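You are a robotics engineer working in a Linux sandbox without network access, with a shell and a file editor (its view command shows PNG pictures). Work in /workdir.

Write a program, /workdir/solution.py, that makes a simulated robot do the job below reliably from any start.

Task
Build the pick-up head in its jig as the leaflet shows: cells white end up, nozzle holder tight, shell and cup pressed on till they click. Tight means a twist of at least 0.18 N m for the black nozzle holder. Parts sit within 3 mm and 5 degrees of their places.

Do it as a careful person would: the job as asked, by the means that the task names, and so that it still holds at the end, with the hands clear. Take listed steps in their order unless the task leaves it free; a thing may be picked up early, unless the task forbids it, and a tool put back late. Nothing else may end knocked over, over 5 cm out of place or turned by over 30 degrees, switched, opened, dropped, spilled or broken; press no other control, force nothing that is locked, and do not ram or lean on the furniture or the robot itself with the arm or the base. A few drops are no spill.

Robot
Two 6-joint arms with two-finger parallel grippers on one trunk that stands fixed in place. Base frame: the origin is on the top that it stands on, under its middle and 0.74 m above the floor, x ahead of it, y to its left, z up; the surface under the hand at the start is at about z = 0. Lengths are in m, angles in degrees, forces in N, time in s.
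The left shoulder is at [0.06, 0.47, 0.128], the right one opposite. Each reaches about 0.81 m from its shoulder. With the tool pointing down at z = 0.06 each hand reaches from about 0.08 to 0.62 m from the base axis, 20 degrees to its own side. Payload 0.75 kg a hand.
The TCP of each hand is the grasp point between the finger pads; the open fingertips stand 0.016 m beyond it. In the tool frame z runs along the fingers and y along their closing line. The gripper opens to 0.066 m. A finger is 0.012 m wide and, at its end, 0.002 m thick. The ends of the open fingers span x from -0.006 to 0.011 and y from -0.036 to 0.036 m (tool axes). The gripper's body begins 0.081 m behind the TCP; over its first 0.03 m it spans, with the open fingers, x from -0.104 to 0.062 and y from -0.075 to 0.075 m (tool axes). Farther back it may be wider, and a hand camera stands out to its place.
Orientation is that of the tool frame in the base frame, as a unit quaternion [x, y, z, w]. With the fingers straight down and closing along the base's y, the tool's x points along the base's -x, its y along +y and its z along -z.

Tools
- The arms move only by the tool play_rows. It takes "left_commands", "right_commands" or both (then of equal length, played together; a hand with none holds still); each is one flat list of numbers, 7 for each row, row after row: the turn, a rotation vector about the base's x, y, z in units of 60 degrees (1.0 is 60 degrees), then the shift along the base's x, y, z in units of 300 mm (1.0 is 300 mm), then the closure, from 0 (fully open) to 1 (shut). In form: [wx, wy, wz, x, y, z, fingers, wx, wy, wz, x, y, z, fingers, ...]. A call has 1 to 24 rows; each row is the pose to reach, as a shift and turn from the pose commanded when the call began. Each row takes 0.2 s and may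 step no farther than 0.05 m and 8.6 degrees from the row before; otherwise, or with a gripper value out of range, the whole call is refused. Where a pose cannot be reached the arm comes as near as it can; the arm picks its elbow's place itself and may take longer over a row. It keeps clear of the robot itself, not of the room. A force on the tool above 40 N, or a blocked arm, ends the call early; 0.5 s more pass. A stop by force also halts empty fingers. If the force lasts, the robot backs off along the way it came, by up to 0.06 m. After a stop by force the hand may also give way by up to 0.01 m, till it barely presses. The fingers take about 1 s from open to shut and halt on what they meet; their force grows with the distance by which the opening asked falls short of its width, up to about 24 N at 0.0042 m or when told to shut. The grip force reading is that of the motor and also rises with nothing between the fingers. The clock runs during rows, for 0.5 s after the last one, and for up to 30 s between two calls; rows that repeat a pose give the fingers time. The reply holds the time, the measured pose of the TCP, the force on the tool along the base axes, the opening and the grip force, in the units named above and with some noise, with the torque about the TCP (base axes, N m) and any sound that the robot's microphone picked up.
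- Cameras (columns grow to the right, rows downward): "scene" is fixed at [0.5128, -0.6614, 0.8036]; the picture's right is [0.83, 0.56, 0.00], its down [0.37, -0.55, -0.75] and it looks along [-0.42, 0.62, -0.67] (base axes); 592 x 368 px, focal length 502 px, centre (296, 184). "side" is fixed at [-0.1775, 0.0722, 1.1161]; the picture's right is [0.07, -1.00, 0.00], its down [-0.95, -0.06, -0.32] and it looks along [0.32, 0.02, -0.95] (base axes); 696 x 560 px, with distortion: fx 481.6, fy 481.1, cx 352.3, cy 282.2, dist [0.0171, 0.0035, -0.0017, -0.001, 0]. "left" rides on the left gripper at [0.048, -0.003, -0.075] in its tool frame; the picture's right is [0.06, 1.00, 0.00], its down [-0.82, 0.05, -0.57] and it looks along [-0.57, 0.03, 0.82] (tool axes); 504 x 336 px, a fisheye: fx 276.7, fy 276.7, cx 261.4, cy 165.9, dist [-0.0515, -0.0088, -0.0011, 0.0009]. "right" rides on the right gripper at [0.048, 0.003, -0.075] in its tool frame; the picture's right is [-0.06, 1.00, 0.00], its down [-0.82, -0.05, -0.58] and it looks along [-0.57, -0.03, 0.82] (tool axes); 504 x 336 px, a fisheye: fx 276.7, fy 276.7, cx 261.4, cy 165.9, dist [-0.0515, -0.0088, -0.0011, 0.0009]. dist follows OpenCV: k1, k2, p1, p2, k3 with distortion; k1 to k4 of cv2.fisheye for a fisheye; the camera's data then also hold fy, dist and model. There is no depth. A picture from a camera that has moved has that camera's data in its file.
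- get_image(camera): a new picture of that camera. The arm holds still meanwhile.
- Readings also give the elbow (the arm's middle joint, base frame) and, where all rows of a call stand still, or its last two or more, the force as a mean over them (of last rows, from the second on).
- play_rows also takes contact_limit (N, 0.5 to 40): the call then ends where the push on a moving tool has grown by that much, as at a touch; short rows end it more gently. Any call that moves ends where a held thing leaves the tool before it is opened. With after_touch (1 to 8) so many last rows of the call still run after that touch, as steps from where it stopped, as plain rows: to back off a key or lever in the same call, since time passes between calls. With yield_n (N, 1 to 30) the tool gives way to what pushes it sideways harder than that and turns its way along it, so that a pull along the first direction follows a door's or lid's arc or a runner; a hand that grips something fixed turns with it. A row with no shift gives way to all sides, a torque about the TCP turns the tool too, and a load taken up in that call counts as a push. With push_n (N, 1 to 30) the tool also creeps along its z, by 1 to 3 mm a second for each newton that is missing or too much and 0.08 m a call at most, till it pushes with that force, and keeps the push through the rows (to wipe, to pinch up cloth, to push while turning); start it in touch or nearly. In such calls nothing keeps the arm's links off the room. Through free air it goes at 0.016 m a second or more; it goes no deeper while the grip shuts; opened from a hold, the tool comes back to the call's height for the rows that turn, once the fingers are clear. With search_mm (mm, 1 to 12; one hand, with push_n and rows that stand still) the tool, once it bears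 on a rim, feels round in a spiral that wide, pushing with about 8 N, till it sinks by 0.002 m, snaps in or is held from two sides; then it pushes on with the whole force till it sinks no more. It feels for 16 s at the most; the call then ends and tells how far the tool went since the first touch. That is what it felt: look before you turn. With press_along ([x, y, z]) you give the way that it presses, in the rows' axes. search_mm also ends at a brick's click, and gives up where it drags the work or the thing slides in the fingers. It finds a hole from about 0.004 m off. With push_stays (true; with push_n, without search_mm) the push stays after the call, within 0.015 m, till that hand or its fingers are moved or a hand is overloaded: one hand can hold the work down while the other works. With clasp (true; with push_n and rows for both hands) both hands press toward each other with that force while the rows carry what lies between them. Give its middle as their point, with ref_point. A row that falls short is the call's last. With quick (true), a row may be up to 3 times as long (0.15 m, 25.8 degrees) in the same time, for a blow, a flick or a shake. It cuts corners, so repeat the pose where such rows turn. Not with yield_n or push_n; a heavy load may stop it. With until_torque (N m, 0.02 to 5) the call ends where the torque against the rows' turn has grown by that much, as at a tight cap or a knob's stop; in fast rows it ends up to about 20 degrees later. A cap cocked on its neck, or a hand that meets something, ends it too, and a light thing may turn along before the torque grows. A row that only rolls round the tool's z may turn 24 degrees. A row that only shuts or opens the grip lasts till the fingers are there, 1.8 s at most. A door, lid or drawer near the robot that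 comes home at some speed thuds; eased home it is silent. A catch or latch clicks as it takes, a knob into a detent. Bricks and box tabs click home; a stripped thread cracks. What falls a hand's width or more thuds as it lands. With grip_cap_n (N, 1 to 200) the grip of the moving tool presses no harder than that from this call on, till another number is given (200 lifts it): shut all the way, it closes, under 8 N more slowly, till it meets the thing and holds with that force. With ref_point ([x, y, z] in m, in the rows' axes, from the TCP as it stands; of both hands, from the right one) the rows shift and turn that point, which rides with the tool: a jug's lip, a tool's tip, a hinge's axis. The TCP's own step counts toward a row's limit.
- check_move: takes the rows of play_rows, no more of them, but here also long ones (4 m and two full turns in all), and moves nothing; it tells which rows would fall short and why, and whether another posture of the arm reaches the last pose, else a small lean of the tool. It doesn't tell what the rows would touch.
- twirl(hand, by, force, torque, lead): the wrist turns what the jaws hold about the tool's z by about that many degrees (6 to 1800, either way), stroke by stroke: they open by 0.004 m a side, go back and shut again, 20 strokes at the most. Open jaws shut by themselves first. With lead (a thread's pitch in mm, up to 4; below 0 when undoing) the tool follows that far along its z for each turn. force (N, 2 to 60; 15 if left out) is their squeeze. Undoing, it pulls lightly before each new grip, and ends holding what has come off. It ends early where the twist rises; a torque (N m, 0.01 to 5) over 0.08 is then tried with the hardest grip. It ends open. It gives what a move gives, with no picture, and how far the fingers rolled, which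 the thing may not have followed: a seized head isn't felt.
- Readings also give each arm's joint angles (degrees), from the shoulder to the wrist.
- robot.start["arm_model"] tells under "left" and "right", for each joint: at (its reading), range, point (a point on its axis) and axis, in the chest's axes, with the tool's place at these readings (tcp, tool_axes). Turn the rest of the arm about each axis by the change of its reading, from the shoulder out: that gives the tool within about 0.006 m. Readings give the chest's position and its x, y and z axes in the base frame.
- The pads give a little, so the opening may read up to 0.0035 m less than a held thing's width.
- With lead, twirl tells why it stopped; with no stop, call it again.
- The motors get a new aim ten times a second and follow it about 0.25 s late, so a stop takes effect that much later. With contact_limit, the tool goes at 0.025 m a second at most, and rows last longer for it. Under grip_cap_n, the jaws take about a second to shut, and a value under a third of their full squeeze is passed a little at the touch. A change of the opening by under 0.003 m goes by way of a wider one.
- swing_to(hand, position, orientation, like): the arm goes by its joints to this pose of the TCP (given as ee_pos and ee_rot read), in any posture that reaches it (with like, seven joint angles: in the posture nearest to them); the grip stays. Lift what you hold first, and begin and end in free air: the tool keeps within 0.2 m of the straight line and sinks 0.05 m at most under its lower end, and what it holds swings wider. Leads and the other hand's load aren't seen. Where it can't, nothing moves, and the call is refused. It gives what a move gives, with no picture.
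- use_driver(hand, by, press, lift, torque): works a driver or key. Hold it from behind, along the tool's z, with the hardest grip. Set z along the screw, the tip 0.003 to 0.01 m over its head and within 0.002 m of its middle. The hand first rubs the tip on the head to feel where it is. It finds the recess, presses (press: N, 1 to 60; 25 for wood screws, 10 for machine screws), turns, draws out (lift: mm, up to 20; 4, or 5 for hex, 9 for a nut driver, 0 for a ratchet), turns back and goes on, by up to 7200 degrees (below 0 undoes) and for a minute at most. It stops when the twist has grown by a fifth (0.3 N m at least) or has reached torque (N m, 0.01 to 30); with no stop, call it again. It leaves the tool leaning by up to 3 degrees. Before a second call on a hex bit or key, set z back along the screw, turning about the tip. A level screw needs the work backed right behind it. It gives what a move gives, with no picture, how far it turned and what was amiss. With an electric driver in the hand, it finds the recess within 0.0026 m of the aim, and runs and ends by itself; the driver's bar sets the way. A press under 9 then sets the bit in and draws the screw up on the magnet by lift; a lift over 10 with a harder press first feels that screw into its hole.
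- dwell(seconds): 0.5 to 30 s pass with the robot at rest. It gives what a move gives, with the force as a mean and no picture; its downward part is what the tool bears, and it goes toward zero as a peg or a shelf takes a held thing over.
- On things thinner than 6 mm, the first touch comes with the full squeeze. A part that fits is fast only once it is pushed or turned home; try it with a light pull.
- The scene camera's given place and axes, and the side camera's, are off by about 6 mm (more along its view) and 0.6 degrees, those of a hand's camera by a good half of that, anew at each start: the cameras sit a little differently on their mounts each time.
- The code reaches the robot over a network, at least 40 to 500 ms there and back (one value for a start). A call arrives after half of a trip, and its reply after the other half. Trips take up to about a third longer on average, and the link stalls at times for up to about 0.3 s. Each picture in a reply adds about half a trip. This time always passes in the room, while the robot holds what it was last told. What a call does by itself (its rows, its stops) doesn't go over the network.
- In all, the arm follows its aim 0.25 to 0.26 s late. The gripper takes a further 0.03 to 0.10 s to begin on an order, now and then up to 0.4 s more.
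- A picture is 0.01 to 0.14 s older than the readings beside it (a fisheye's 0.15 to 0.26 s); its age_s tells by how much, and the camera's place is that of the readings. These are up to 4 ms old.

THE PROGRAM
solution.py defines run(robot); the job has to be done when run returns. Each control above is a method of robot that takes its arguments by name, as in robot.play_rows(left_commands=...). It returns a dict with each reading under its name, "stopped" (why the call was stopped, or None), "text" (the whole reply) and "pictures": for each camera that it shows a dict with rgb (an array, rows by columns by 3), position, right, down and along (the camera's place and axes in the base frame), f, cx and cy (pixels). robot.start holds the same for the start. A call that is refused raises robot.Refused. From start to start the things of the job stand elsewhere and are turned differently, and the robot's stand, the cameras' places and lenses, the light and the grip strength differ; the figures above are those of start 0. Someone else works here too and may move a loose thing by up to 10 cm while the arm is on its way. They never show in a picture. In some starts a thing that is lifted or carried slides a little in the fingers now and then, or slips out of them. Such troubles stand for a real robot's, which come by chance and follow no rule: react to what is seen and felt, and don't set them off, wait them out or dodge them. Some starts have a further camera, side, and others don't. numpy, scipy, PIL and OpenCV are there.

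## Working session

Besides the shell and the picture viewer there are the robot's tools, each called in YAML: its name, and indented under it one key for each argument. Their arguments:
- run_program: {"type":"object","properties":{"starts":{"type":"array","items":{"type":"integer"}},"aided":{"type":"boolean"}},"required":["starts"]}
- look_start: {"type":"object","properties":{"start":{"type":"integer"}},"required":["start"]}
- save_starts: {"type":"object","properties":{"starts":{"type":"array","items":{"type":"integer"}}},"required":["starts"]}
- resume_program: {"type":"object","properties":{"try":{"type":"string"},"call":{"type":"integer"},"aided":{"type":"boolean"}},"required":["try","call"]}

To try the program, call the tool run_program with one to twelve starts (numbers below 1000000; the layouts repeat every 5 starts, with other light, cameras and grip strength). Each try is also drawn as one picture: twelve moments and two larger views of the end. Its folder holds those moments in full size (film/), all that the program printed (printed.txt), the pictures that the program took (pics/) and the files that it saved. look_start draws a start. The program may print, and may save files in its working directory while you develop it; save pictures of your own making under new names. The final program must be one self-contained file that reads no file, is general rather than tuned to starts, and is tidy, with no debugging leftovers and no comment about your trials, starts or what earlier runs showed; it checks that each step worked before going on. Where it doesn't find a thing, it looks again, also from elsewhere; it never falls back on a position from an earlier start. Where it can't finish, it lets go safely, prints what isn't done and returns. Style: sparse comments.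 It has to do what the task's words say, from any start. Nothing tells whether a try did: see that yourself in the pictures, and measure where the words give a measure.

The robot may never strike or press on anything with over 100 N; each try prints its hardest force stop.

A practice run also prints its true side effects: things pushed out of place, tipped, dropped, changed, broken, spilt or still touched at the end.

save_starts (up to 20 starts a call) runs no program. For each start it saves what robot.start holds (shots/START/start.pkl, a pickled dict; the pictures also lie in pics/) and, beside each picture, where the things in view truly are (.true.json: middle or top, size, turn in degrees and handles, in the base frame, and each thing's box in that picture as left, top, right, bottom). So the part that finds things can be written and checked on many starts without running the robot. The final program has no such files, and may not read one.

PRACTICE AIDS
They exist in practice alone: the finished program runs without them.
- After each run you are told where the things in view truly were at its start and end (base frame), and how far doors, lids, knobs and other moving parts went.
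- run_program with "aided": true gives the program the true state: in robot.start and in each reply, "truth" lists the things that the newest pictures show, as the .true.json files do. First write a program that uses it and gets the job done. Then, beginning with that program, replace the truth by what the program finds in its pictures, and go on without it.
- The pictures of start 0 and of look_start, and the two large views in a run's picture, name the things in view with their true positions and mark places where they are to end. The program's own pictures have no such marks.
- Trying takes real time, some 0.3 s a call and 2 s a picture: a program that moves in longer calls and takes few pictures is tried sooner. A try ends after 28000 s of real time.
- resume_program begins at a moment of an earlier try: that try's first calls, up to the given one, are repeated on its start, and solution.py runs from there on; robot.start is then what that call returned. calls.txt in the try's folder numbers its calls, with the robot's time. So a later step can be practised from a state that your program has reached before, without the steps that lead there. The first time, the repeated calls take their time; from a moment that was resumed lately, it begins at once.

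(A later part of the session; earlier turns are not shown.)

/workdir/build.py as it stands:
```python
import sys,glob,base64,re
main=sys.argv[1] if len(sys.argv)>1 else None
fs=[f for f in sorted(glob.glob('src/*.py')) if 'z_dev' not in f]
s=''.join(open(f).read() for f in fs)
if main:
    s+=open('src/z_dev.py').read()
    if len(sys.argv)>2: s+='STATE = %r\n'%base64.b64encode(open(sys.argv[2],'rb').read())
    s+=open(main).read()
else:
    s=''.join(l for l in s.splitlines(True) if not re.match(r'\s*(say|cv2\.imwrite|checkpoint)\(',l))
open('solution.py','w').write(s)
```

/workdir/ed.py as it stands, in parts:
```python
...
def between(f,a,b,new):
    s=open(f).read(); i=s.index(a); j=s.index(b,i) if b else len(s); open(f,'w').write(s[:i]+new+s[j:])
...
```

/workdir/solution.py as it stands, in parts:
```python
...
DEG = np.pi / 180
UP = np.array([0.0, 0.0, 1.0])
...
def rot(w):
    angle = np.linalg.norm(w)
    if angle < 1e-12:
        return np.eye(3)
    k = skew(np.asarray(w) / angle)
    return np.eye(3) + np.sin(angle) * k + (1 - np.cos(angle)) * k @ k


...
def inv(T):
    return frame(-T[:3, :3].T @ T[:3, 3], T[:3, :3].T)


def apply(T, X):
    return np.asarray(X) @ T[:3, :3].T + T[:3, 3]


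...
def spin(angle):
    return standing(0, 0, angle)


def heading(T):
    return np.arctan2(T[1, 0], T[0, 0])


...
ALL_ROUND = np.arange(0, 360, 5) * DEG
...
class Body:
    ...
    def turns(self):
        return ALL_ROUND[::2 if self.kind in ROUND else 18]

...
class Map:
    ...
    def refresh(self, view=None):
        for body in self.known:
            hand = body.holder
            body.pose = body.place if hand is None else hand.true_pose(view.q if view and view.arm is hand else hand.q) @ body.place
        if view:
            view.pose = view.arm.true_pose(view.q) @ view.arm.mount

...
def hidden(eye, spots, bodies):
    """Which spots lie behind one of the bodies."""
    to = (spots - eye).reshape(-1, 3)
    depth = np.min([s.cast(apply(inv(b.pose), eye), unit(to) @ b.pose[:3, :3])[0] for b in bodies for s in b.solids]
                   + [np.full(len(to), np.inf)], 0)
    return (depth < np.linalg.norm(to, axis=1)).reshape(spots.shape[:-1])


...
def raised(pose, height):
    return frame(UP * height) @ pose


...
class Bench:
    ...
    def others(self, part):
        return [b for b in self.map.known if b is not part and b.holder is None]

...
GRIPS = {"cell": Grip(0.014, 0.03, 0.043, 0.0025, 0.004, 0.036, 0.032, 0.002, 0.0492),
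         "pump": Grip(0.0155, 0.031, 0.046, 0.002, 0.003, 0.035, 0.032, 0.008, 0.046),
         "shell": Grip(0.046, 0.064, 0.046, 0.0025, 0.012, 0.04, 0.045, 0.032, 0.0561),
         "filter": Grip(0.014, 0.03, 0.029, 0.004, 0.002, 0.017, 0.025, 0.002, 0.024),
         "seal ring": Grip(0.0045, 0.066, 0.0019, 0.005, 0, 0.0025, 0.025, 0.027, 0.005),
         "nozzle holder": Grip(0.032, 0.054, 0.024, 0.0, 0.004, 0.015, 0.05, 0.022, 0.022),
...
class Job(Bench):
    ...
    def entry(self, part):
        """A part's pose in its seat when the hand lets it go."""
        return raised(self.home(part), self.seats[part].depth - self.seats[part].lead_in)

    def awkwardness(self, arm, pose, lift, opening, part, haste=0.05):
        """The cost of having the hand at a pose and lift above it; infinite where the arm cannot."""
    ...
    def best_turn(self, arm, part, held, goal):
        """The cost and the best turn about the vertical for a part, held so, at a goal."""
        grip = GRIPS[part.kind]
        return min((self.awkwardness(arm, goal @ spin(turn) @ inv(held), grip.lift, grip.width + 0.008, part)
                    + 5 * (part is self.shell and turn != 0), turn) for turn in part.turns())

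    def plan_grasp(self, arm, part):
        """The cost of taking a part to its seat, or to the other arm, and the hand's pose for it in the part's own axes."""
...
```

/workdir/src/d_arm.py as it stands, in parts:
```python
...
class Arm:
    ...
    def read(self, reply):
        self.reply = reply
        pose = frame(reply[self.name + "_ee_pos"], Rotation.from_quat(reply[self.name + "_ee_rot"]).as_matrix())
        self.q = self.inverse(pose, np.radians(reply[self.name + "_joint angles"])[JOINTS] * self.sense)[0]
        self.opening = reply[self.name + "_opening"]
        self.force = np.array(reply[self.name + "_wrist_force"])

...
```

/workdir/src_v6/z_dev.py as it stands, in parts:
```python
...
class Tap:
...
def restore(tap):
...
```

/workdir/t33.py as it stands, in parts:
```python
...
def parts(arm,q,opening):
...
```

```bash
cd /workdir; cp solution.py final_057.py; ls runs/057_start138 runs/057_start138/film | head -40; head -5 runs/057_start138/calls.txt | cut -c1-300; for s in 130 131 132 133 134 135 136 137 138 139; do echo "== $s: $(cat runs/057_start$s/printed.txt | tr '\n' ' ')"; grep -i -E "heard|thud|click|snap|pop|crack|stopp" runs/057_start$s/calls.txt | cut -c1-200 | head -20; done
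```

```text
runs/057_start138:
calls.txt
film
film.png
pics
printed.txt
solution.py

runs/057_start138/film:
00_0s.png
01_55s.png
02_96s.png
03_161s.png
04_256s.png
05_352s.png
06_549s.png
07_711s.png
08_877s.png
09_1082s.png
10_1264s.png
11_1548s.png
1 0.9 s swing_to
2 1.9 s swing_to
3 3.3 s play_rows
4 5.6 s play_rows
5 6.8 s play_rows
== 130: The pick-up head is built. 
== 131: The pick-up head is built. 
== 132: The pick-up head is built. 
== 133: The pick-up head is built. 
== 134: The pick-up head is built. 
== 135: The pick-up head is built. 
== 136: The pick-up head is built. 
== 137: The pick-up head is built. 
== 138: The pick-up head is built. 
== 139: The pick-up head is built. 
```

View /workdir/runs/057_start138/film.png

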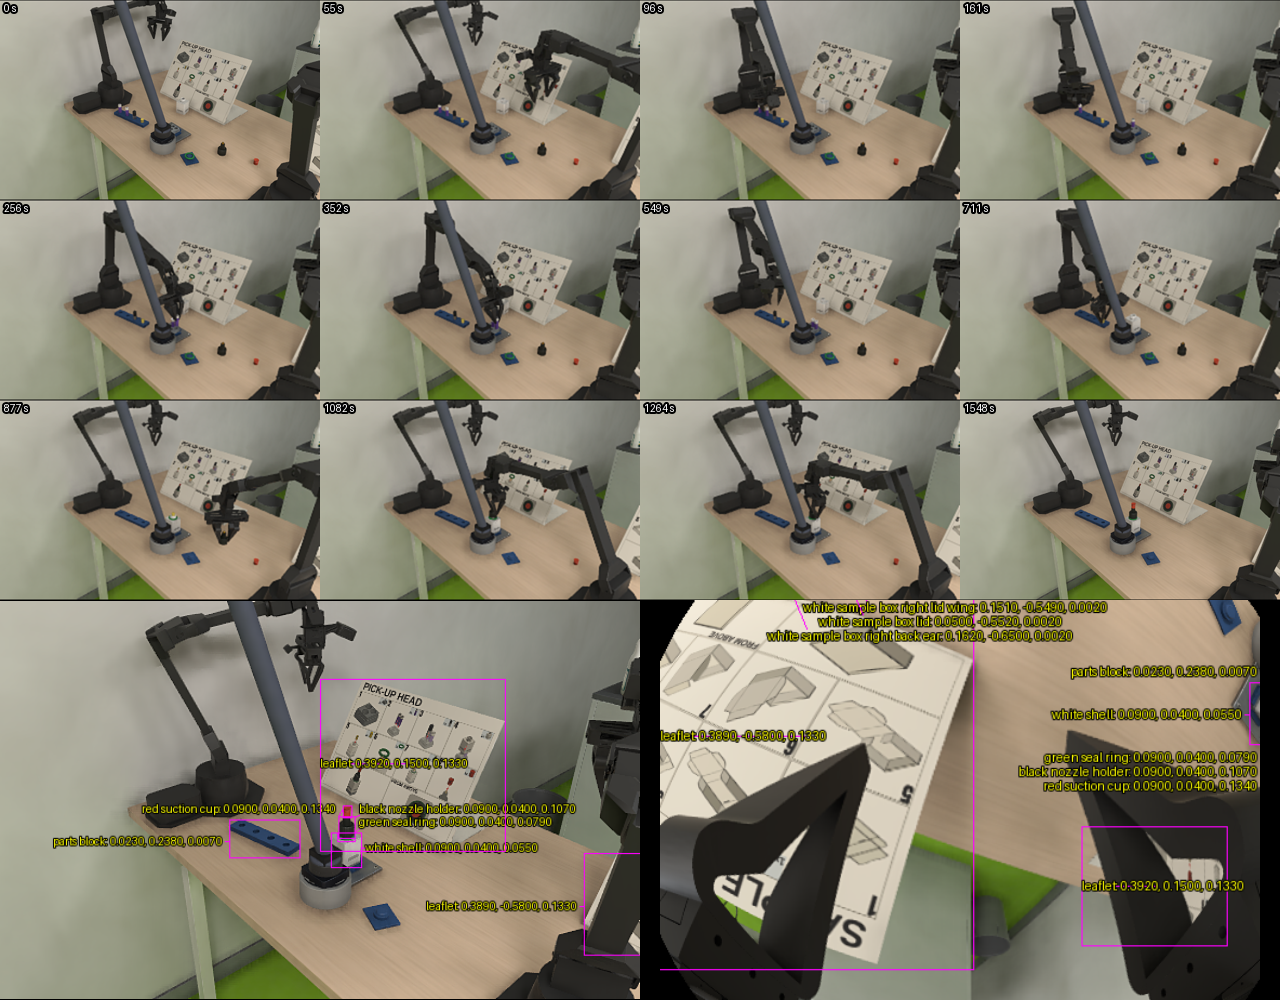

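```bash
cd /workdir && ls runs/057_start138/pics | grep png | wc -l; ls runs/057_start138/pics | grep png | sed -n 1,70p | tr '\n' ' '; echo; grep -n get_image runs/057_start138/calls.txt | sed -n 10,62p | awk '{printf "%s:%s ", $1,$2}'; cat mont.py
```

```text
124
000_left.png 000_right.png 000_scene.png 000_side.png 011_left.png 015_left.png 017_left.png 020_left.png 022_left.png 028_right.png 032_right.png 034_right.png 037_right.png 039_right.png 044_left.png 047_left.png 049_left.png 055_left.png 066_left.png 069_left.png 071_left.png 073_left.png 077_left.png 099_left.png 1025_right.png 1027_right.png 1029_right.png 1033_right.png 103_left.png 1041_right.png 1043_right.png 1045_right.png 1050_right.png 105_left.png 1071_right.png 1073_right.png 1095_right.png 110_left.png 121_left.png 125_left.png 127_left.png 129_left.png 133_left.png 148_left.png 166_left.png 185_left.png 202_left.png 221_left.png 238_left.png 255_left.png 272_left.png 294_left.png 312_left.png 333_left.png 351_left.png 369_left.png 388_left.png 405_left.png 408_left.png 410_left.png 414_left.png 423_left.png 427_left.png 429_left.png 431_left.png 434_left.png 455_left.png 457_left.png 459_left.png 463_left.png 
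31:31:57.6 34:34:68.5 36:36:79.3 38:38:81.9 43:43:88.1 52:52:101.2 54:54:105.3 56:56:107.6 58:58:109.7 61:61:112.9 79:79:139.0 82:82:154.2 84:84:157.1 88:88:162.3 98:98:177.7 101:101:187.3 103:103:189.6 105:105:191.8 108:108:195.2 122:122:213.9 138:138:235.1 155:155:257.9 171:171:279.4 188:188:301.9 204:204:323.6 220:220:344.9 236:236:366.3 256:256:392.9 273:273:415.4 293:293:442.3 310:310:465.1 327:327:487.6 345:345:511.4 362:362:536.6 364:364:548.9 366:366:551.2 370:370:556.1 379:379:569.6 382:382:577.7 384:384:580.1 386:386:582.3 389:389:585.7 409:409:618.2 411:411:623.7 413:413:625.9 417:417:631.0 430:430:650.5 432:432:654.2 434:434:656.6 436:436:659.1 439:439:662.5 457:457:690.2 459:459:698.0 import cv2,sys,numpy as np,glob
def mont(files,out,cols=3,s=1.0):
    ims=[cv2.imread(f) if isinstance(f,str) else f for f in files]
    h=max(i.shape[0] for i in ims); w=max(i.shape[1] for i in ims)
    o=[]
    for f,i in zip(files,ims):
        c=np.zeros((h,w,3),np.uint8); c[:i.shape[0],:i.shape[1]]=i
        if s!=1: c=cv2.resize(c,None,fx=s,fy=s,interpolation=cv2.INTER_CUBIC if s>1 else cv2.INTER_AREA)
        if isinstance(f,str): cv2.putText(c,f.split('/')[-1][:-4],(3,14),0,0.5,(0,255,255),1)
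        o.append(c)
    while len(o)%cols: o.append(o[0]*0)
    cv2.imwrite(out,np.vstack([np.hstack(o[i:i+cols]) for i in range(0,len(o),cols)]))
if __name__=='__main__':
    mont(sys.argv[4:],sys.argv[1],int(sys.argv[2]),float(sys.argv[3]))
```

```bash
cd /workdir && P=runs/057_start138/pics; python3 mont.py v/a.png 4 0.8 $P/105_left.png $P/110_left.png $P/121_left.png $P/125_left.png $P/129_left.png $P/133_left.png $P/148_left.png $P/185_left.png $P/255_left.png $P/388_left.png $P/405_left.png $P/408_left.png
```

```text
(no output)
```

View /workdir/v/a.png

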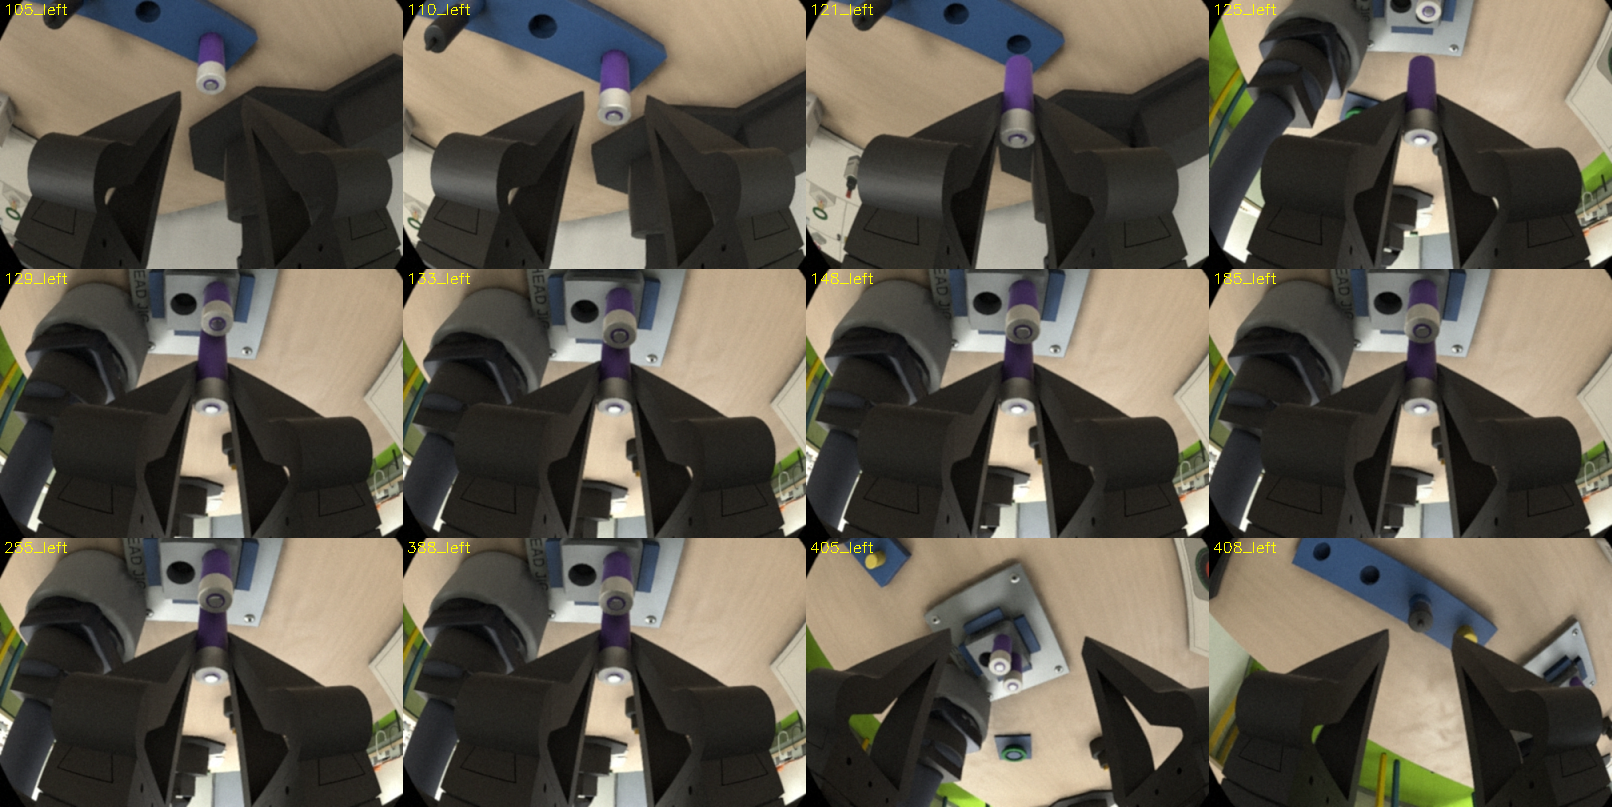

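```bash
cd /workdir && cat show.sh st.py; grep -n "say(" src/*.py | cut -c1-220; cat x_all.py; cat src/z_dev.py
```

```text
#!/bin/bash
grep -v "sink\|look" runs/$1/say.txt | cut -c1-170 | sed 's/None |//g; s/  */ /g; s/\(\.[0-9][0-9]\)[0-9]\{4,\}/\1/g' | awk '/ step| roll/{l=$0;n++;next}{if(n){print l, "("n")"; n=0}; print}'
import pickle,sys,glob,re,numpy as np
Z=dict(cell=0.039,pump=0.040,shell=0.055,filter=0.088,ring=0.079,holder=0.107,cup=0.134)
for run in sorted(glob.glob('runs/'+sys.argv[1]+'_*'),key=lambda r:int(r.split('start')[1])):
    say=open(run+'/say.txt').read()
    c=lambda k:len(re.findall(k,say,re.M))
    picks=re.findall(r'^pick (\S+)(?: \w+)? (l|r)\w+ ([\d.]+) lean ([\d.]+)',say,re.M)
    print(run[5:],' '.join(f'{k[:2]}{a}{round(float(l))}' for k,a,_,l in picks),'| push',' '.join(x[:2] for x in re.findall(r'^push (\S+)',say,re.M)),'| T',c('^TROUBLE'),'set',c('^set down'),'deep',c('deepen'),'feel',c(' feel'),'enter',c('^  enter'),'pop',c("'pop'"),'ring',re.findall(r' held 0.00\d+ \S+ \[ *\S+ +\S+ +([\d.]+)',say))
src/d_arm.py:192:            say('  sink', -miss / U6, self.force)
src/d_arm.py:209:        say('  feel', tail(self.reply))
src/d_arm.py:288:        say('calibrate', d / U6, np.median(abs(miss)), (abs(miss) < 0.7).mean())
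src/e_map.py:234:        say('  merits', np.array(merits))
src/f_room.py:68:        say('leaflet', self.side, foot, middle, slant)
src/g_job.py:65:        say('  route', len(routes), [round(r[1], 2) for r in routes], len(path))
src/g_job.py:115:        say('  enter', body.kind, score, view.match[body], body.middle / MM, body.pose[:3, 2])
src/h_job.py:142:            say('pick', part.kind, arm.name, round(cost, 2), 'lean', np.arccos(-hold[2, 2]) / DEG, 'yaw', heading(part.pose @ hold) / DEG + 180)
src/h_job.py:167:                say(' held', arm.opening, arm.reply[arm.name + '_grip_force'], part.place[:3, 3] / MM, part.place[:2, 2] / DEG)
src/h_job.py:171:            say(' MISSED', gap(arm.pose, part.pose @ hold) / U6, arm.opening, arm.force)
src/h_job.py:236:            say('  step', miss / MM, arm.force, tail(arm.reply))
src/h_job.py:259:        say('set down', part.kind, cost, goal[:3, 3] / MM, goal[2, 2])
src/h_job.py:295:            say('  press', gap(arm.pose, frame(point))[:3] / MM, arm.force, tail(arm.reply))
src/h_job.py:317:        say('insert', part.kind, round(cost, 2))
src/h_job.py:365:            say(' result', found and gap(part.pose, seat.base.pose @ home) / U6, truth(part.kind.split()[-1]))
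src/h_job.py:389:        say('push', part.kind, cost, arm.name, side / DEG, 'overhang', overhang, high)
src/h_job.py:399:            say('  step', miss / MM, arm.force, tail(arm.reply))
src/h_job.py:439:        say('strokes', cost, arm.name, stroke / DEG)
src/h_job.py:488:            say(' roll', arm.q[5] / DEG, gap(arm.pose, self.holder.pose)[:3] / MM, arm.force, arm.reply[arm.name + '_wrist_torque'][2], arm.opening, tail(arm.reply))
src/h_job.py:504:            say('  tighten', arm.q[5] / DEG, '%.3f' % twists[-1], '%.3f' % reached, gap(arm.pose, self.holder.pose)[:3] / MM, arm.force, arm.heard)
src/h_job.py:553:                say('TROUBLE', trouble, 'call', len(LOG))
src/z_dev.py:24:def say(*a):
src/z_dev.py:31:    say(f' look{n} c{len(LOG)}', gap(arm.pose, before) / U6, ' '.join(f'{b.kind[:4]}:{m:.2f}' for b, m in v.match.items() if m is not None), '' if not arm.load else f'held {arm.load.place[:3, 3] / MM} {ar
src/z_dev.py:48:    _P(open(f'state_{name}.pkl', 'wb')).dump(job); say('== checkpoint', name, 'call', len(LOG), 't', LOG[-1][2].get('t') if LOG else 0)
_run = run
def run(robot):
    tap = Tap(robot)
    try:
        if STATE:
            job = restore(tap)
            try: job.build(); print('done')
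            except Trouble as e: print('TROUBLE', e); say('TROUBLE', e)
            job.withdraw()
        else: _run(tap)
        for a in ('left', 'right'): tap.get_image(camera=a)
    finally: pickle.dump((robot.start, LOG), open('log.pkl', 'wb'))


import pickle, time
np.set_printoptions(suppress=True, precision=2, linewidth=200)
U6 = np.array([MM] * 3 + [DEG] * 3)
LOG = []
def overlay(view, bodies, s=2):
    im = cv2.resize(view.rgb[:, :, ::-1], None, fx=s, fy=s, interpolation=cv2.INTER_CUBIC)
    for b in bodies:
        if np.linalg.norm(b.middle - view.pose[:3, 3]) > 0.45: continue
        E = Edges(view, b, bodies)
        if not len(E): continue
        q, n, wt = E.measure(b.pose, 2); uv = view.project(E.placed(b.pose)[0]); r = abs(((uv - q) * n).sum(1))
        for p, a, c in zip(uv, wt, r): cv2.circle(im, tuple(np.round((p + .5) * s - .5).astype(int)), 1, (0, 0, 255) if a == 0 else (0, 255, 0) if c < .7 else (0, 255, 255), -1)
    return im
class Tap:
    def __init__(s, r): s.r = r; s.start = r.start; s.Refused = r.Refused
    def __getattr__(s, name):
        def call(**k):
            out = getattr(s.r, name)(**k); LOG.append((name, k, out)); return out
        return call

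OUT = []
def say(*a):
    OUT.append(' '.join(str(x) for x in a)); open('say.txt', 'w').write('\n'.join(OUT) + '\n')
_look = Job.look
def look(self, arm, *a, **k):
    before = arm.pose
    v = _look(self, arm, *a, **k); n = sum(l[0] == 'get_image' for l in LOG)
    cv2.imwrite(f'o{n:03d}.jpg', overlay(v, self.map.known))
    say(f' look{n} c{len(LOG)}', gap(arm.pose, before) / U6, ' '.join(f'{b.kind[:4]}:{m:.2f}' for b, m in v.match.items() if m is not None), '' if not arm.load else f'held {arm.load.place[:3, 3] / MM} {arm.load.place[:2, 2] / DEG}')
    return v
Job.look = look
def tail(r):
    return str(r['stopped']) + ' | ' + ' / '.join(l for l in r['text'].split('\n') if not l.startswith(('left_', 'right_', 'chest', 't:', 'left joints', 'right joints')))
import io, base64
STATE = None
class _P(pickle.Pickler):
    def persistent_id(s, o):
        if isinstance(o, Tap): return 'robot'
        if isinstance(o, View): return 'none'
        if isinstance(o, type) and o.__name__ in ('Job', 'Arm', 'Map', 'Body', 'Room', 'Seat'): return o.__name__
        if isinstance(o, list):
            for k, v in SHAPES.items():
                if o is v: return 'S' + k
def checkpoint(job, name):
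    for a in job.arms: a.reply = {k: v for k, v in a.reply.items() if k != 'pictures'}
    _P(open(f'state_{name}.pkl', 'wb')).dump(job); say('== checkpoint', name, 'call', len(LOG), 't', LOG[-1][2].get('t') if LOG else 0)
def restore(tap):
    class U(pickle.Unpickler):
        def persistent_load(s, i): return tap if i == 'robot' else None if i == 'none' else globals()[i] if i in ('Job', 'Arm', 'Map', 'Body', 'Room', 'Seat') else SHAPES[i[1:]]
    job = U(io.BytesIO(base64.b64decode(STATE))).load()
    for b in job.map.bodies:
        for k, v in vars(Body(b.kind)).items(): vars(b).setdefault(k, v)
    for a in job.arms: vars(a).setdefault('caution', 0.0); vars(a).setdefault('elbow_room', 0.112); vars(a).setdefault('cast', np.array([0.2, -0.01, 0]))
    if not hasattr(job.room, 'side'): job.room.side, job.room.foot = 1, job.room.foot - 0.06
    return job
def truth(name):
    return [(t['centre'], t['tilt']) for t in LOG[-1][2].get('truth', []) if name in t['name']]
def resync(job, robot):
    for a in job.arms:
        a.read(robot.start); T = a.forward(a.q)[0]
        a.read(a.call('swing_to', hand=a.name, position=T[:3, 3].tolist(), orientation=Rotation.from_matrix(T[:3, :3]).as_quat().tolist())); a.aim = T
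```

```bash
cd /workdir && sed -n 1,40p runs/053_start123/say.txt | cut -c1-220
```

```text
  route 1 [0.3] 6
  route 1 [0.3] 6
  route 1 [0.3] 23
  route 1 [0.3] 20
  route 1 [0.3] 4
  route 1 [0.3] 4
  route 1 [0.3] 5
  route 1 [0.3] 13
calibrate [ 2.21  1.12 -1.22 -0.2  -0.02 -0.05] 0.10228603051658741 0.8888888888888888
  enter rack 0.712585626334443 0.9310344827586207 [ 19.11 250.3    6.5 ] [-0.  0.  1.]
  enter shell 0.8499093253056614 0.8976377952755905 [236.55 129.2   35.02] [0. 0. 1.]
  enter cup 0.4724005595758694 0.6666666666666666 [301.65   8.98   9.  ] [ 0. -0.  1.]
  enter jig 0.700982824074458 0.7682926829268293 [62.96 32.96  8.1 ] [0. 0. 1.]
  enter nozzle holder 0.6711348640979046 0.9047619047619048 [ 101.15 -181.45   25.5 ] [-0.  0.  1.]
  route 1 [0.3] 23
  route 1 [0.3] 20
  route 1 [0.3] 4
  route 1 [0.3] 4
  route 1 [0.3] 5
  route 1 [0.3] 13
calibrate [-1.97 -2.77  9.11  0.02  0.01 -0.1 ] 0.12570529335220582 0.7638888888888888
  enter seal ring 0.7997085683064189 0.8 [ -18.52 -135.5    14.5 ] [ 0. -0.  1.]
leaflet 1 0.24500000000000013 0.1400000000000004 -5.551115123125783e-17
  enter cup 0.9648819315138852 0.85 [ 185.08 -289.78    9.  ] [0. 0. 1.]
  route 1 [0.3] 15
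 look11 c34 [ 0.3   1.66  0.42 -0.06 -0.05 -0.05] jig:0.59 shel:0.00 seal:0.78 
  merits [0.77 0.38 0.   0.38]
 result [-0.04 -0.06  0.01 -0.    0.    0.05] []
== checkpoint 0 call 34 t None
pick cell left 0.61 lean 11.999999999999986 yaw 251.1291902487583
  route 1 [0.3] 8
 look12 c36 [0.27 0.49 0.63 0.13 0.2  0.05] rack:0.97 shel:0.00 cell:0.90 pump:0.59 cell:0.92 filt:0.73 
  route 1 [0.3] 2
 look13 c38 [ 0.18  0.75 -0.32  0.05  0.09 -0.04] rack:0.97 cell:0.90 cell:0.87 pump:0.65 filt:0.15 
  sink [ 0.03  0.43 22.19  0.09  0.2   0.41] [-0.1  0.3  1.8]
  sink [ 0.41  0.3   6.83  0.18 -0.18  0.07] [ 0.1 -0.6  1.7]
  sink [ 0.19 -0.22  2.59 -0.14 -0.14  0.1 ] [-0.7  0.4  2. ]
  sink [ 0.19 -0.23  1.5  -0.05 -0.08  0.11] [-0.4 -0.2  2.8]
  sink [ 0.03 -0.34 -0.63 -0.2   0.   -0.44] [-0.3 -1.   1.7]
 look14 c43 [-0.08  0.27 -0.17 -0.02  0.05  0.08] rack:0.98 cell:0.91 cell:0.78 pump:0.64 
```

```bash
cd /workdir && cat > t50.py <<'E'
import sys,glob,re
for pat in sys.argv[1:]:
  for run in sorted(glob.glob('runs/'+pat+'_*'),key=lambda r:int(r.split('start')[1])):
    L=open(run+'/say.txt').read().split('\n'); out=[]; cur=None
    for i,l in enumerate(L):
        if l.startswith('insert'): cur=[l.split()[1][:4],0]; out.append(cur)
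        elif l.startswith((' result','push','pick','TROUBLE','strokes')): cur=None
        elif cur and l.startswith('  step') and not L[i-1].startswith('  step'): cur[1]+=1
    print(run[5:],' '.join(f'{k}{n}' for k,n in out))
E
python3 t50.py 049 052 053; for s in 130 131 132 133 134 135 136 137 138 139; do echo $s $(grep -c get_image runs/057_start$s/calls.txt); done
```

```text
049_start100 cell2 cell2 pump1 shel1 filt1 seal1 nozz1 cup1
049_start101 cell1 cell1 pump3 shel1 filt1 seal1 nozz1 cup1
049_start102 cell1 cell1 pump1 shel1 filt1 seal0 nozz1 cup1
049_start103 cell1 cell16 cell1 pump1 shel1 filt1 seal1 nozz1 cup1
049_start104 cell1 cell1 pump2 shel1 filt1 seal1 nozz1 cup1
049_start105 cell1 cell1 pump1 shel1 filt1 seal1 nozz1 cup1
049_start106 cell2 cell1 pump5 shel1 filt1 seal1 nozz1 cup1
049_start107 cell1 cell1 pump1 shel1 filt2 seal1 nozz1 cup1
049_start108 cell1 cell1 pump1 shel1 filt1 seal1 nozz1 cup1
049_start109 cell1 cell1 pump1 shel1 filt1 seal1 nozz1 cup1
052_start110 cell1 cell2 pump2 shel1 filt1 seal1 nozz1 cup1
052_start111 cell1 cell1 pump1 shel1 filt1 seal1 nozz1 cup1
052_start112 cell1 cell1 pump2 shel1 filt1 seal1 nozz1 cup1
052_start113 cell1 cell1 pump1 shel1 filt1 seal1 nozz1 cup1
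052_start114 cell1 cell1 pump1 shel1 filt1 seal1 nozz1 cup1
052_start115 cell1 cell1 pump1 shel1 filt1 seal1 nozz1 cup1
052_start116 cell1 cell1 pump1 shel1 filt1 seal1 nozz1 cup1
052_start117 cell1 cell1 pump1 shel1 filt1 seal1 nozz1 cup1
052_start118 cell1 cell15 pump1 shel1 filt1 seal1 nozz1 cup1
052_start119 cell1 cell1 pump1 shel1 filt1 seal1 nozz1 cup1
053_start118 cell1 cell6 pump2 shel1 filt1 seal0 seal1 nozz1 cup1
053_start120 cell1 cell1 pump1 shel1 filt1 seal1 nozz1 cup1
053_start121 cell3 cell1 pump1 shel1 filt1 seal1 nozz1 cup1
053_start122 cell1 cell1 pump1 shel1 filt1
053_start123 cell1 cell1 pump1 shel1 filt1 seal1 nozz1 cup1
053_start124 cell1 cell1 pump2 shel1 filt1 seal1 nozz1 cup1
053_start125 cell1 cell1 pump1 shel1 filt1 seal1 nozz1 cup1
053_start126 cell1 cell1 pump1 shel1 filt1 seal1 nozz1 cup1
053_start127 cell1 cell1 pump1 shel1 filt1 seal0 seal1 nozz1 cup1
053_start128 cell1 cell9 pump1 shel1 filt1 seal1 nozz1 cup1
053_start129 cell1 cell1 pump1 shel1 filt1 seal1 nozz1 cup1
130 100
131 102
132 94
133 97
134 112
135 99
136 102
137 95
138 120
139 108
```

```bash
cd /workdir && for r in 052_start118 053_start128; do echo "=== $r"; awk '/^pick cell/{n++} n==2{print} /^pick pump/{exit}' runs/$r/say.txt | grep -v "sink\|route" | cut -c1-200 | sed 's/None |//g; s/  */ /g' | awk '/ step/{l=$0;n++;next}{if(n){print l, "("n")"; n=0}; print}' | head -48; done
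```

```text
=== 052_start118
pick cell left 2.1 lean 19.999999999999993 yaw 41.13961076260344
 look21 c85 [ 0.65 1.61 0.52 0.2 -0.16 0.06] rack:0.92 shel:0.00 cell:0.93 
 look22 c87 [ 0.01 -0.13 -0.49 0.12 -0.02 -0.07] rack:0.98 shel:0.00 pump:0.91 cell:0.84 
 look23 c91 [-0.01 0.29 0.11 -0. -0.02 -0.01] rack:0.99 pump:0.64 cell:0.69 
 held 0.0133 20.7 [16.97 -0. 40.4 ] [-19.65 0. ]
 look24 c99 [-0.08 -0.05 0.1 0.05 -0. 0.03] cell:0.76 rack:0.98 shel:0.00 pump:0.73 held [16.88 0.23 40.41] [-19.01 -0.4 ]
insert cell 0.29
 look25 c102 [-0.83 -1.12 0.21 -0.3 0.2 0.06] cell:0.71 jig:0.79 end :0.90 seal:0.45 cell:0.73 cup:0.00 held [16.66 0.24 40.66] [-18.74 -0.42]
 look26 c104 [ 0.15 -0.04 -0.19 -0.03 -0.08 -0.04] cell:0.72 jig:0.78 end :0.83 cell:0.87 nozz:0.69 held [16.45 0.24 40.75] [-18.52 -0.43]
 look27 c106 [-0.38 -0.19 -0.35 0.1 0.08 -0.02] cell:0.66 jig:0.79 end :0.80 cell:0.80 nozz:0.68 held [16.52 0.23 40.79] [-18.6 -0.44]
 look28 c109 [ 0. -0.18 0.06 0.06 -0.01 0.01] cell:0.79 jig:0.77 end :0.78 cell:0.75 nozz:0.68 held [19.33 0.12 39.52] [-22.08 -0.35]
 step [ 0.93 -1.66 -0.06] [0.6 0.1 7.8]  (8)
 look29 c125 [-0.13 0.2 0.04 -0.03 0.01 -0.01] cell:0.76 jig:0.77 end :0.78 cell:0.74 nozz:0.71 held [19.2 0.11 39.6 ] [-21.88 -0.37]
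 step [ 0.31 0.53 -0.82] [0.2 4.4 6.1]  (6)
 look30 c139 [ 0.17 0.08 -0.04 -0.01 -0. -0.05] cell:0.72 jig:0.78 end :0.80 cell:0.74 nozz:0.80 held [19.14 0.1 39.68] [-21.84 -0.37]
 step [ 0.85 -1.27 -0.28] [0.5 3.1 5.7]  (7)
 look31 c156 [ 0.07 0.22 -0.18 0.02 -0.02 0.01] cell:0.65 jig:0.77 end :0.81 cell:0.77 nozz:0.62 held [18.97 0.08 39.71] [-21.63 -0.38]
 step [-0.65 0.54 -0.83] [-1.2 7.5 6.2]  (4)
 look32 c174 [-0.29 0.05 0.09 -0.05 -0. -0.01] cell:0.66 jig:0.76 end :0.78 cell:0.77 nozz:0.88 held [18.85 0.09 39.83] [-21.5 -0.38]
 step [ 0.46 -1.68 -0.31] [ 0.1 -0.2 6. ]  (5)
 look33 c194 [-0.14 0.03 0.03 0.01 0.01 0. ] cell:0.67 jig:0.78 end :0.76 cell:0.81 nozz:0.81 held [18.92 0.07 39.73] [-21.52 -0.37]
 step [-0.65 0.15 -0.6 ] [0.7 2.3 5.3]  (6)
 look34 c209 [ 0.36 0.11 -0.06 -0.06 -0.02 0. ] cell:0.69 jig:0.77 end :0.80 cell:0.77 nozz:0.82 held [18.85 0.08 39.8 ] [-21.47 -0.38]
 step [-0.61 -0.4 -0.17] [0.2 2.9 5.4]  (5)
 look35 c225 [ 0.02 -0.04 0.04 -0.06 0.03 -0.03] cell:0.68 jig:0.80 end :0.78 cell:0.74 nozz:0.68 held [18.86 0.06 39.73] [-21.5 -0.36]
 step [ 0.18 0.13 -0.28] [ 0.1 -0.5 4.3]  (5)
 look36 c243 [ 0.01 -0.07 -0.01 0.01 0.03 0.02] cell:0.65 jig:0.77 end :0.77 cell:0.78 nozz:0.68 held [18.97 0.05 39.69] [-21.58 -0.32]
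 step [-0.03 -0.55 -0.82] [-0.3 1.9 6.2]  (6)
 look37 c260 [-0.11 0.13 0.1 -0.04 -0.04 0.05] cell:0.65 jig:0.79 end :0.79 cell:0.72 nozz:0.87 held [18.98 0.05 39.75] [-21.65 -0.3 ]
 step [-0.59 -0.81 -0.19] [-0.8 0.3 6.2]  (6)
 look38 c275 [-0. 0.2 -0.04 0.02 -0.05 0.02] cell:0.67 jig:0.78 end :0.80 cell:0.81 nozz:0.71 held [18.92 0.03 39.79] [-21.59 -0.28]
 step [ 0.19 -0.52 -0.18] [0.3 0.7 4.8]  (5)
 look39 c291 [-0.12 -0.04 0.09 0. 0. -0. ] cell:0.69 jig:0.79 end :0.78 cell:0.78 held [19.05 0.05 39.62] [-21.69 -0.31]
 step [ 0.27 -0.32 -0.25] [0.2 1.1 5.6]  (5)
 look40 c307 [ 0.15 -0.13 0.03 -0. -0.01 0.03] cell:0.70 jig:0.75 end :0.78 cell:0.81 nozz:0.68 held [19.01 0.03 39.54] [-21.61 -0.32]
 step [ 0.11 -1.04 0.28] [ 1. -0.3 6.8]  (6)
 look41 c323 [-0.13 0.04 -0.08 -0. -0.01 -0.02] cell:0.70 jig:0.77 end :0.80 cell:0.76 held [19.07 0.08 39.63] [-21.71 -0.37]
 step [ 0.22 -0.93 0.01] [-0.9 -1. 6.1]  (5)
 look42 c341 [ 0.1 0.16 -0.06 0.01 -0.02 -0. ] cell:0.72 jig:0.79 end :0.78 cell:0.78 nozz:0.93 held [19.18 0.07 39.51] [-21.84 -0.37]
 step [-0.21 -0.25 -8.5 ] [-0.1 2.8 3.5]  (10)
 look43 c361 [-0.02 0.09 0.1 0.04 0.18 0.17] jig:0.68 rack:0.96 end :0.71 seal:0.74 nozz:0.96 cell:0.84 filt:1.00 cup:0.00 
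 merits [0.72 0.69 0.66 0. 0. 0. ]
 result [ 0.06 -0. 0.06 0.11 0.06 0. ] []
== checkpoint 2 call 361 t None
pick pump left 1.23 lean 0.0 yaw 221.5223455801331
=== 053_start128
pick cell left 2.1 lean 19.999999999999993 yaw 41.321498950182644
 look21 c82 [ 0.56 1.54 0.93 0.23 -0.02 0.07] rack:0.96 shel:0.00 cell:0.90 
 look22 c84 [ 0.03 0.05 -0.13 0.05 0.06 0.02] rack:0.98 shel:0.00 pump:0.87 cell:0.89 
 look23 c88 [ 0.03 0.21 -0.23 -0.03 -0.02 0.06] rack:0.99 shel:0.00 pump:0.60 cell:0.83 
 held 0.0132 32.9 [17.53 -0. 38.69] [-19.83 0. ]
 look24 c104 [-0.1 -0.11 0.1 0.03 -0.01 0.01] cell:0.84 rack:0.99 shel:0.00 pump:0.84 held [16.89 -0.13 38.49] [-18.88 0.19]
insert cell 0.33
 look25 c107 [-1.5 -0.68 0.01 -0.44 -0.09 0.06] cell:0.70 jig:0.77 end :0.78 cell:0.82 held [16.72 -0.12 38.56] [-18.61 0.16]
 look26 c109 [-0.12 -0.41 -0.32 0.15 0.07 -0.15] cell:0.72 jig:0.77 end :0.89 nozz:0.72 cell:0.85 held [16.68 -0.1 38.59] [-18.52 0.13]
 look27 c111 [-0.06 -0.21 0.13 0.03 -0.01 0.02] cell:0.83 jig:0.75 end :0.87 cell:0.81 nozz:0.84 held [19.15 -0.17 37.35] [-21.47 0.17]
 look28 c114 [-0.02 -0.04 -0.03 0.04 -0.01 0.02] cell:0.81 jig:0.75 end :0.83 cell:0.70 nozz:0.84 held [19.36 -0.16 37.26] [-21.71 0.15]
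 step [ 1.15 -1.18 0.46] [ 0.7 -0.4 5. ]  (7)
 look29 c132 [-0.04 0.1 -0.05 0.01 -0.01 -0.02] cell:0.73 jig:0.75 end :0.83 cell:0.70 nozz:0.89 held [19.19 -0.12 37.35] [-21.51 0.07]
 step [ 1.09 -1.5 0.19] [ 0. 0.1 10.5]  (6)
 look30 c148 [ 0.06 0.05 0.01 0.02 0.01 -0.02] cell:0.73 jig:0.74 end :0.80 cell:0.76 nozz:0.78 held [19.24 -0.06 37.31] [-21.57 -0.05]
 step [ 0.64 -1.14 0.27] [-0.3 1.6 6.2]  (6)
 look31 c163 [-0.03 -0.1 0.02 -0.04 -0.03 0.05] cell:0.73 jig:0.75 end :0.84 cell:0.72 nozz:0.89 held [19.18 -0.05 37.38] [-21.51 -0.08]
 step [0.39 0.69 0.23] [-0.4 5.3 6.6]  (5)
 look32 c176 [ 0.05 0.2 -0.15 0.02 0.02 0. ] cell:0.72 jig:0.75 end :0.84 cell:0.78 nozz:0.76 held [19.06 -0.01 37.4 ] [-21.39 -0.14]
 step [ 0.24 -0.63 0.4 ] [0.3 1.3 6.2]  (5)
 look33 c192 [-0.22 0.02 0.12 -0.02 0.01 -0.03] cell:0.71 jig:0.76 end :0.83 cell:0.75 nozz:0.82 held [19.16 0.01 37.38] [-21.5 -0.18]
 step [-0.38 0.44 -0.11] [-0.2 0.8 5.8]  (5)
 look34 c205 [ 0.11 -0.09 0.04 -0.01 -0.01 -0.11] cell:0.74 jig:0.75 end :0.84 cell:0.79 nozz:0.67 held [19.1 0.01 37.39] [-21.43 -0.2 ]
 step [ 0.65 -1.86 0.4 ] [ 1. -1.1 5.6]  (4)
 look35 c224 [-0.03 0.06 -0.06 0.05 0.02 0.05] cell:0.73 jig:0.75 end :0.88 cell:0.73 nozz:0.87 held [19.01 0.03 37.48] [-21.35 -0.23]
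 step [ 0.33 -0.88 0.25] [-0.1 -0.2 6.7]  (6)
 look36 c240 [ 0.02 -0.04 -0.04 0. -0. 0.08] cell:0.73 jig:0.73 end :0.82 cell:0.77 nozz:0.69 held [19.09 0.06 37.43] [-21.44 -0.28]
 step [ 0.1 0.14 -8.25] [-0.5 1.6 2.8]  (10)
 look37 c259 [ 0.22 0.26 -0.19 -0.18 0.1 0.04] jig:0.79 rack:0.96 end :0.61 seal:0.76 nozz:0.89 cell:0.80 filt:1.00 
 merits [0.64 0.66 0. 0. 0. 0. ]
 result [ 0.21 0.15 1.27 -0.32 0.39 0. ] []
== checkpoint 2 call 259 t None
pick pump left 1.18 lean 0.0 yaw 221.63947828195356
```

```bash
cd /workdir && cp -r src src_v7 && cat ed.py && ls runs/053_start128 | grep -v jpg && cat t28.py | head -50
```

```text
def sub(f,a,b,n=1):
    s=open(f).read(); assert s.count(a)>=1,(f,a); open(f,'w').write(s.replace(a,b) if n==0 else s.replace(a,b,n))
def between(f,a,b,new):
    s=open(f).read(); i=s.index(a); j=s.index(b,i) if b else len(s); open(f,'w').write(s[:i]+new+s[j:])
A,B,C,D,E,F,G,H,Z=['src/'+n+'.py' for n in 'a_geom b_shapes c_view d_arm e_map f_room g_job h_job z_dev'.split()]
calls.txt
film
film.png
log.pkl
pics
printed.txt
say.txt
solution.py
state_0.pkl
state_1.pkl
state_2.pkl
state_3.pkl
state_4.pkl
state_5.pkl
state_6.pkl
state_7.pkl
state_screw.pkl
import sys,pickle,time,base64
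from solution import *
import solution as S
class End(BaseException): pass
class Replay:
    Refused=type('Refused',(Exception,),{})
    def __init__(s,run,i=0,last=10**6):
        s.start,s.log=pickle.load(open(f'runs/{run}/log.pkl','rb')); s.i=i; s.last=last; s.prev=s.start
    def find(s,f):
        for j in range(s.i,len(s.log)):
            if f(s.log[j]): return j
        raise End
    def before(s):
        j=s.find(lambda l:l[0]=='get_image')
        while s.log[j][0]=='get_image': j-=1
        return s.log[j][2]
    def __getattr__(s,name):
        def call(**k):
            p=s.find(lambda l:l[0]=='get_image')
            if name=='get_image':
                s.i=p+1
                if sum(l[0]=='get_image' for l in s.log[:s.i])>s.last: raise End
                return s.log[p][2]
            g=min([j for j in range(s.i,p) if 'grip_cap_n' in s.log[j][1]]+[p])
            if 'grip_cap_n' in k and g<p: s.i=g+1; s.prev=s.log[g][2]
            elif s.i<g: s.prev=s.log[s.i][2]; s.i+=1
            return s.prev
        return call
def replay(run,last,state=None,call=0,quiet=('route','sink','step','roll','press','tighten')):
    R=Replay(run,call,last); tap=Tap(R); LOG[:]=R.log[:call]
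    S.say=lambda *a: None if any(q in str(a[0]) for q in quiet) else print(*a)
    S.checkpoint=lambda *a: print('==',a[1])
    if not hasattr(Arm,'_p'): Arm._p=Arm.picture
    def picture(a): a.read(R.before()); return a._p()
    Arm.picture=picture
    w=cv2.imwrite; S.cv2.imwrite=lambda f,im:w('tmp/'+f.split('/')[-1],im)
    try:
        if state:
            S.STATE=base64.b64encode(open(f'runs/{run}/state_{state}.pkl','rb').read()); job=restore(tap)
            job.jig.seated=job.plate.seated=True
        else: job=Job(tap); job.survey()
        job.build()
    except End: pass
    finally: S.cv2.imwrite=w
    return job
if __name__=='__main__':
    a=sys.argv; replay(a[1],int(a[2]),*( (a[3],int(a[4])) if len(a)>3 else ()))
```

```bash
cd /workdir && cat > e.py <<'E'
from ed import *
between(H,'    def best_turn(','    def plan_grasp(','''    def best_turn(self, arm, part, held, goal):
        """The cost and the best turn about the vertical for a part, held so, at a goal, where no cell should hide its foot."""
        grip, above, plans = GRIPS[part.kind], raised(goal, 0.018), []
        foot = apply(above, [rot(UP * a)[:, 0] * grip.width / 2 for a in ALL_ROUND[::9]])
        cells = [b for b in self.others(part) if b.kind == "cell" and b.seated and part in self.parts[:3]]
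        for turn in part.turns():
            hand = spin(turn) @ inv(held)
            cost = self.awkwardness(arm, goal @ hand, grip.lift, grip.width + 0.008, part) + 5 * (part is self.shell and turn != 0)
            plans.append((cost + 2 * hidden((above @ hand @ arm.mount)[:3, 3], foot, cells).mean(), turn))
        return min(plans)

''')
E
python3 e.py; python3 build.py x_all.py; cat > t51.py <<'E'
import sys,base64,time
from solution import *
import solution as S
S.say=lambda *a:None
class R: start=None; Refused=Exception
for run in sys.argv[1:]:
  for st in (0,1,2):
    S.STATE=base64.b64encode(open(f'runs/{run}/state_{st}.pkl','rb').read()); job=restore(Tap(R)); job.map.refresh()
    part=job.to_do[0]; out=[]
    H=S.hidden
    for w in (0,1):
        S.hidden=(lambda *a:H(*a)*w)
        t=time.time()
        cost,hold,arm=min((job.plan_grasp(a,part)+(a,) for a in job.arms),key=lambda p:p[0])
        c,turn=job.best_turn(arm,part,inv(hold),job.entry(part))
        hand=spin(turn)@hold; above=raised(job.entry(part),.018)
        foot=apply(above,[rot(UP*a)[:,0]*.007 for a in ALL_ROUND[::9]])
        h=H((above@hand@arm.mount)[:3,3],foot,[b for b in job.parts[:2] if b.seated]).mean()
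        out.append(f'{arm.name} {cost:.2f} onward {c:.2f} lean {np.arcsin(inv(hold)[0,2])/DEG:.0f} yaw {heading(above@hand)/DEG:.0f} hid {h:.2f} t {time.time()-t:.1f}')
    S.hidden=H
    print(run,part.kind,' || '.join(out))
E
python3 t51.py 053_start120 053_start121 053_start127 053_start128 053_start124
```

```text
053_start120 cell left 0.01 onward 0.00 lean 0 yaw 99 hid 0.00 t 7.6 || left 0.01 onward 0.00 lean 0 yaw 99 hid 0.00 t 6.2
053_start120 cell left 0.01 onward 0.01 lean 0 yaw 89 hid 0.38 t 5.4 || left 0.62 onward 0.01 lean 12 yaw 89 hid 0.00 t 7.3
053_start120 pump left 1.07 onward 1.07 lean 0 yaw 169 hid 0.00 t 8.8 || left 1.07 onward 1.07 lean 0 yaw 169 hid 0.00 t 9.2
053_start121 cell left 0.38 onward 0.00 lean 6 yaw 90 hid 0.00 t 6.2 || left 0.38 onward 0.00 lean 6 yaw 90 hid 0.00 t 6.1
053_start121 cell left 1.24 onward 0.11 lean 20 yaw 90 hid 0.00 t 5.8 || left 1.24 onward 0.11 lean 20 yaw 90 hid 0.00 t 5.2
053_start121 pump left 1.11 onward 1.11 lean 0 yaw 170 hid 0.00 t 7.6 || left 1.11 onward 1.11 lean 0 yaw 170 hid 0.00 t 8.8
053_start127 cell left 0.39 onward 0.01 lean 6 yaw 99 hid 0.00 t 5.2 || left 0.39 onward 0.01 lean 6 yaw 99 hid 0.00 t 5.7
053_start127 cell left 6.44 onward 0.05 lean 36 yaw 89 hid 0.00 t 8.4 || left 6.44 onward 0.05 lean 36 yaw 89 hid 0.00 t 7.8
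053_start127 pump left 1.26 onward 1.23 lean 0 yaw -171 hid 0.00 t 7.7 || left 1.26 onward 1.23 lean 0 yaw -171 hid 0.00 t 10.2
053_start128 cell left 0.61 onward 0.01 lean 12 yaw 110 hid 0.00 t 5.8 || left 0.61 onward 0.01 lean 12 yaw 110 hid 0.00 t 5.8
053_start128 cell left 2.10 onward 0.17 lean -20 yaw 90 hid 1.00 t 6.0 || left 2.31 onward 1.19 lean 20 yaw -90 hid 0.00 t 6.1
053_start128 pump left 1.18 onward 1.18 lean 0 yaw 180 hid 0.00 t 7.4 || left 1.18 onward 1.18 lean 0 yaw 180 hid 0.00 t 8.5
053_start124 cell right 0.02 onward 0.02 lean 0 yaw -50 hid 0.00 t 5.8 || right 0.02 onward 0.02 lean 0 yaw -50 hid 0.00 t 5.7
053_start124 cell right 0.67 onward 0.05 lean -12 yaw -90 hid 0.62 t 6.3 || right 0.95 onward 0.95 lean 0 yaw 90 hid 0.00 t 7.5
053_start124 pump right 1.15 onward 1.14 lean 0 yaw -1 hid 0.00 t 8.4 || right 1.15 onward 1.14 lean 0 yaw -1 hid 0.00 t 8.6
```

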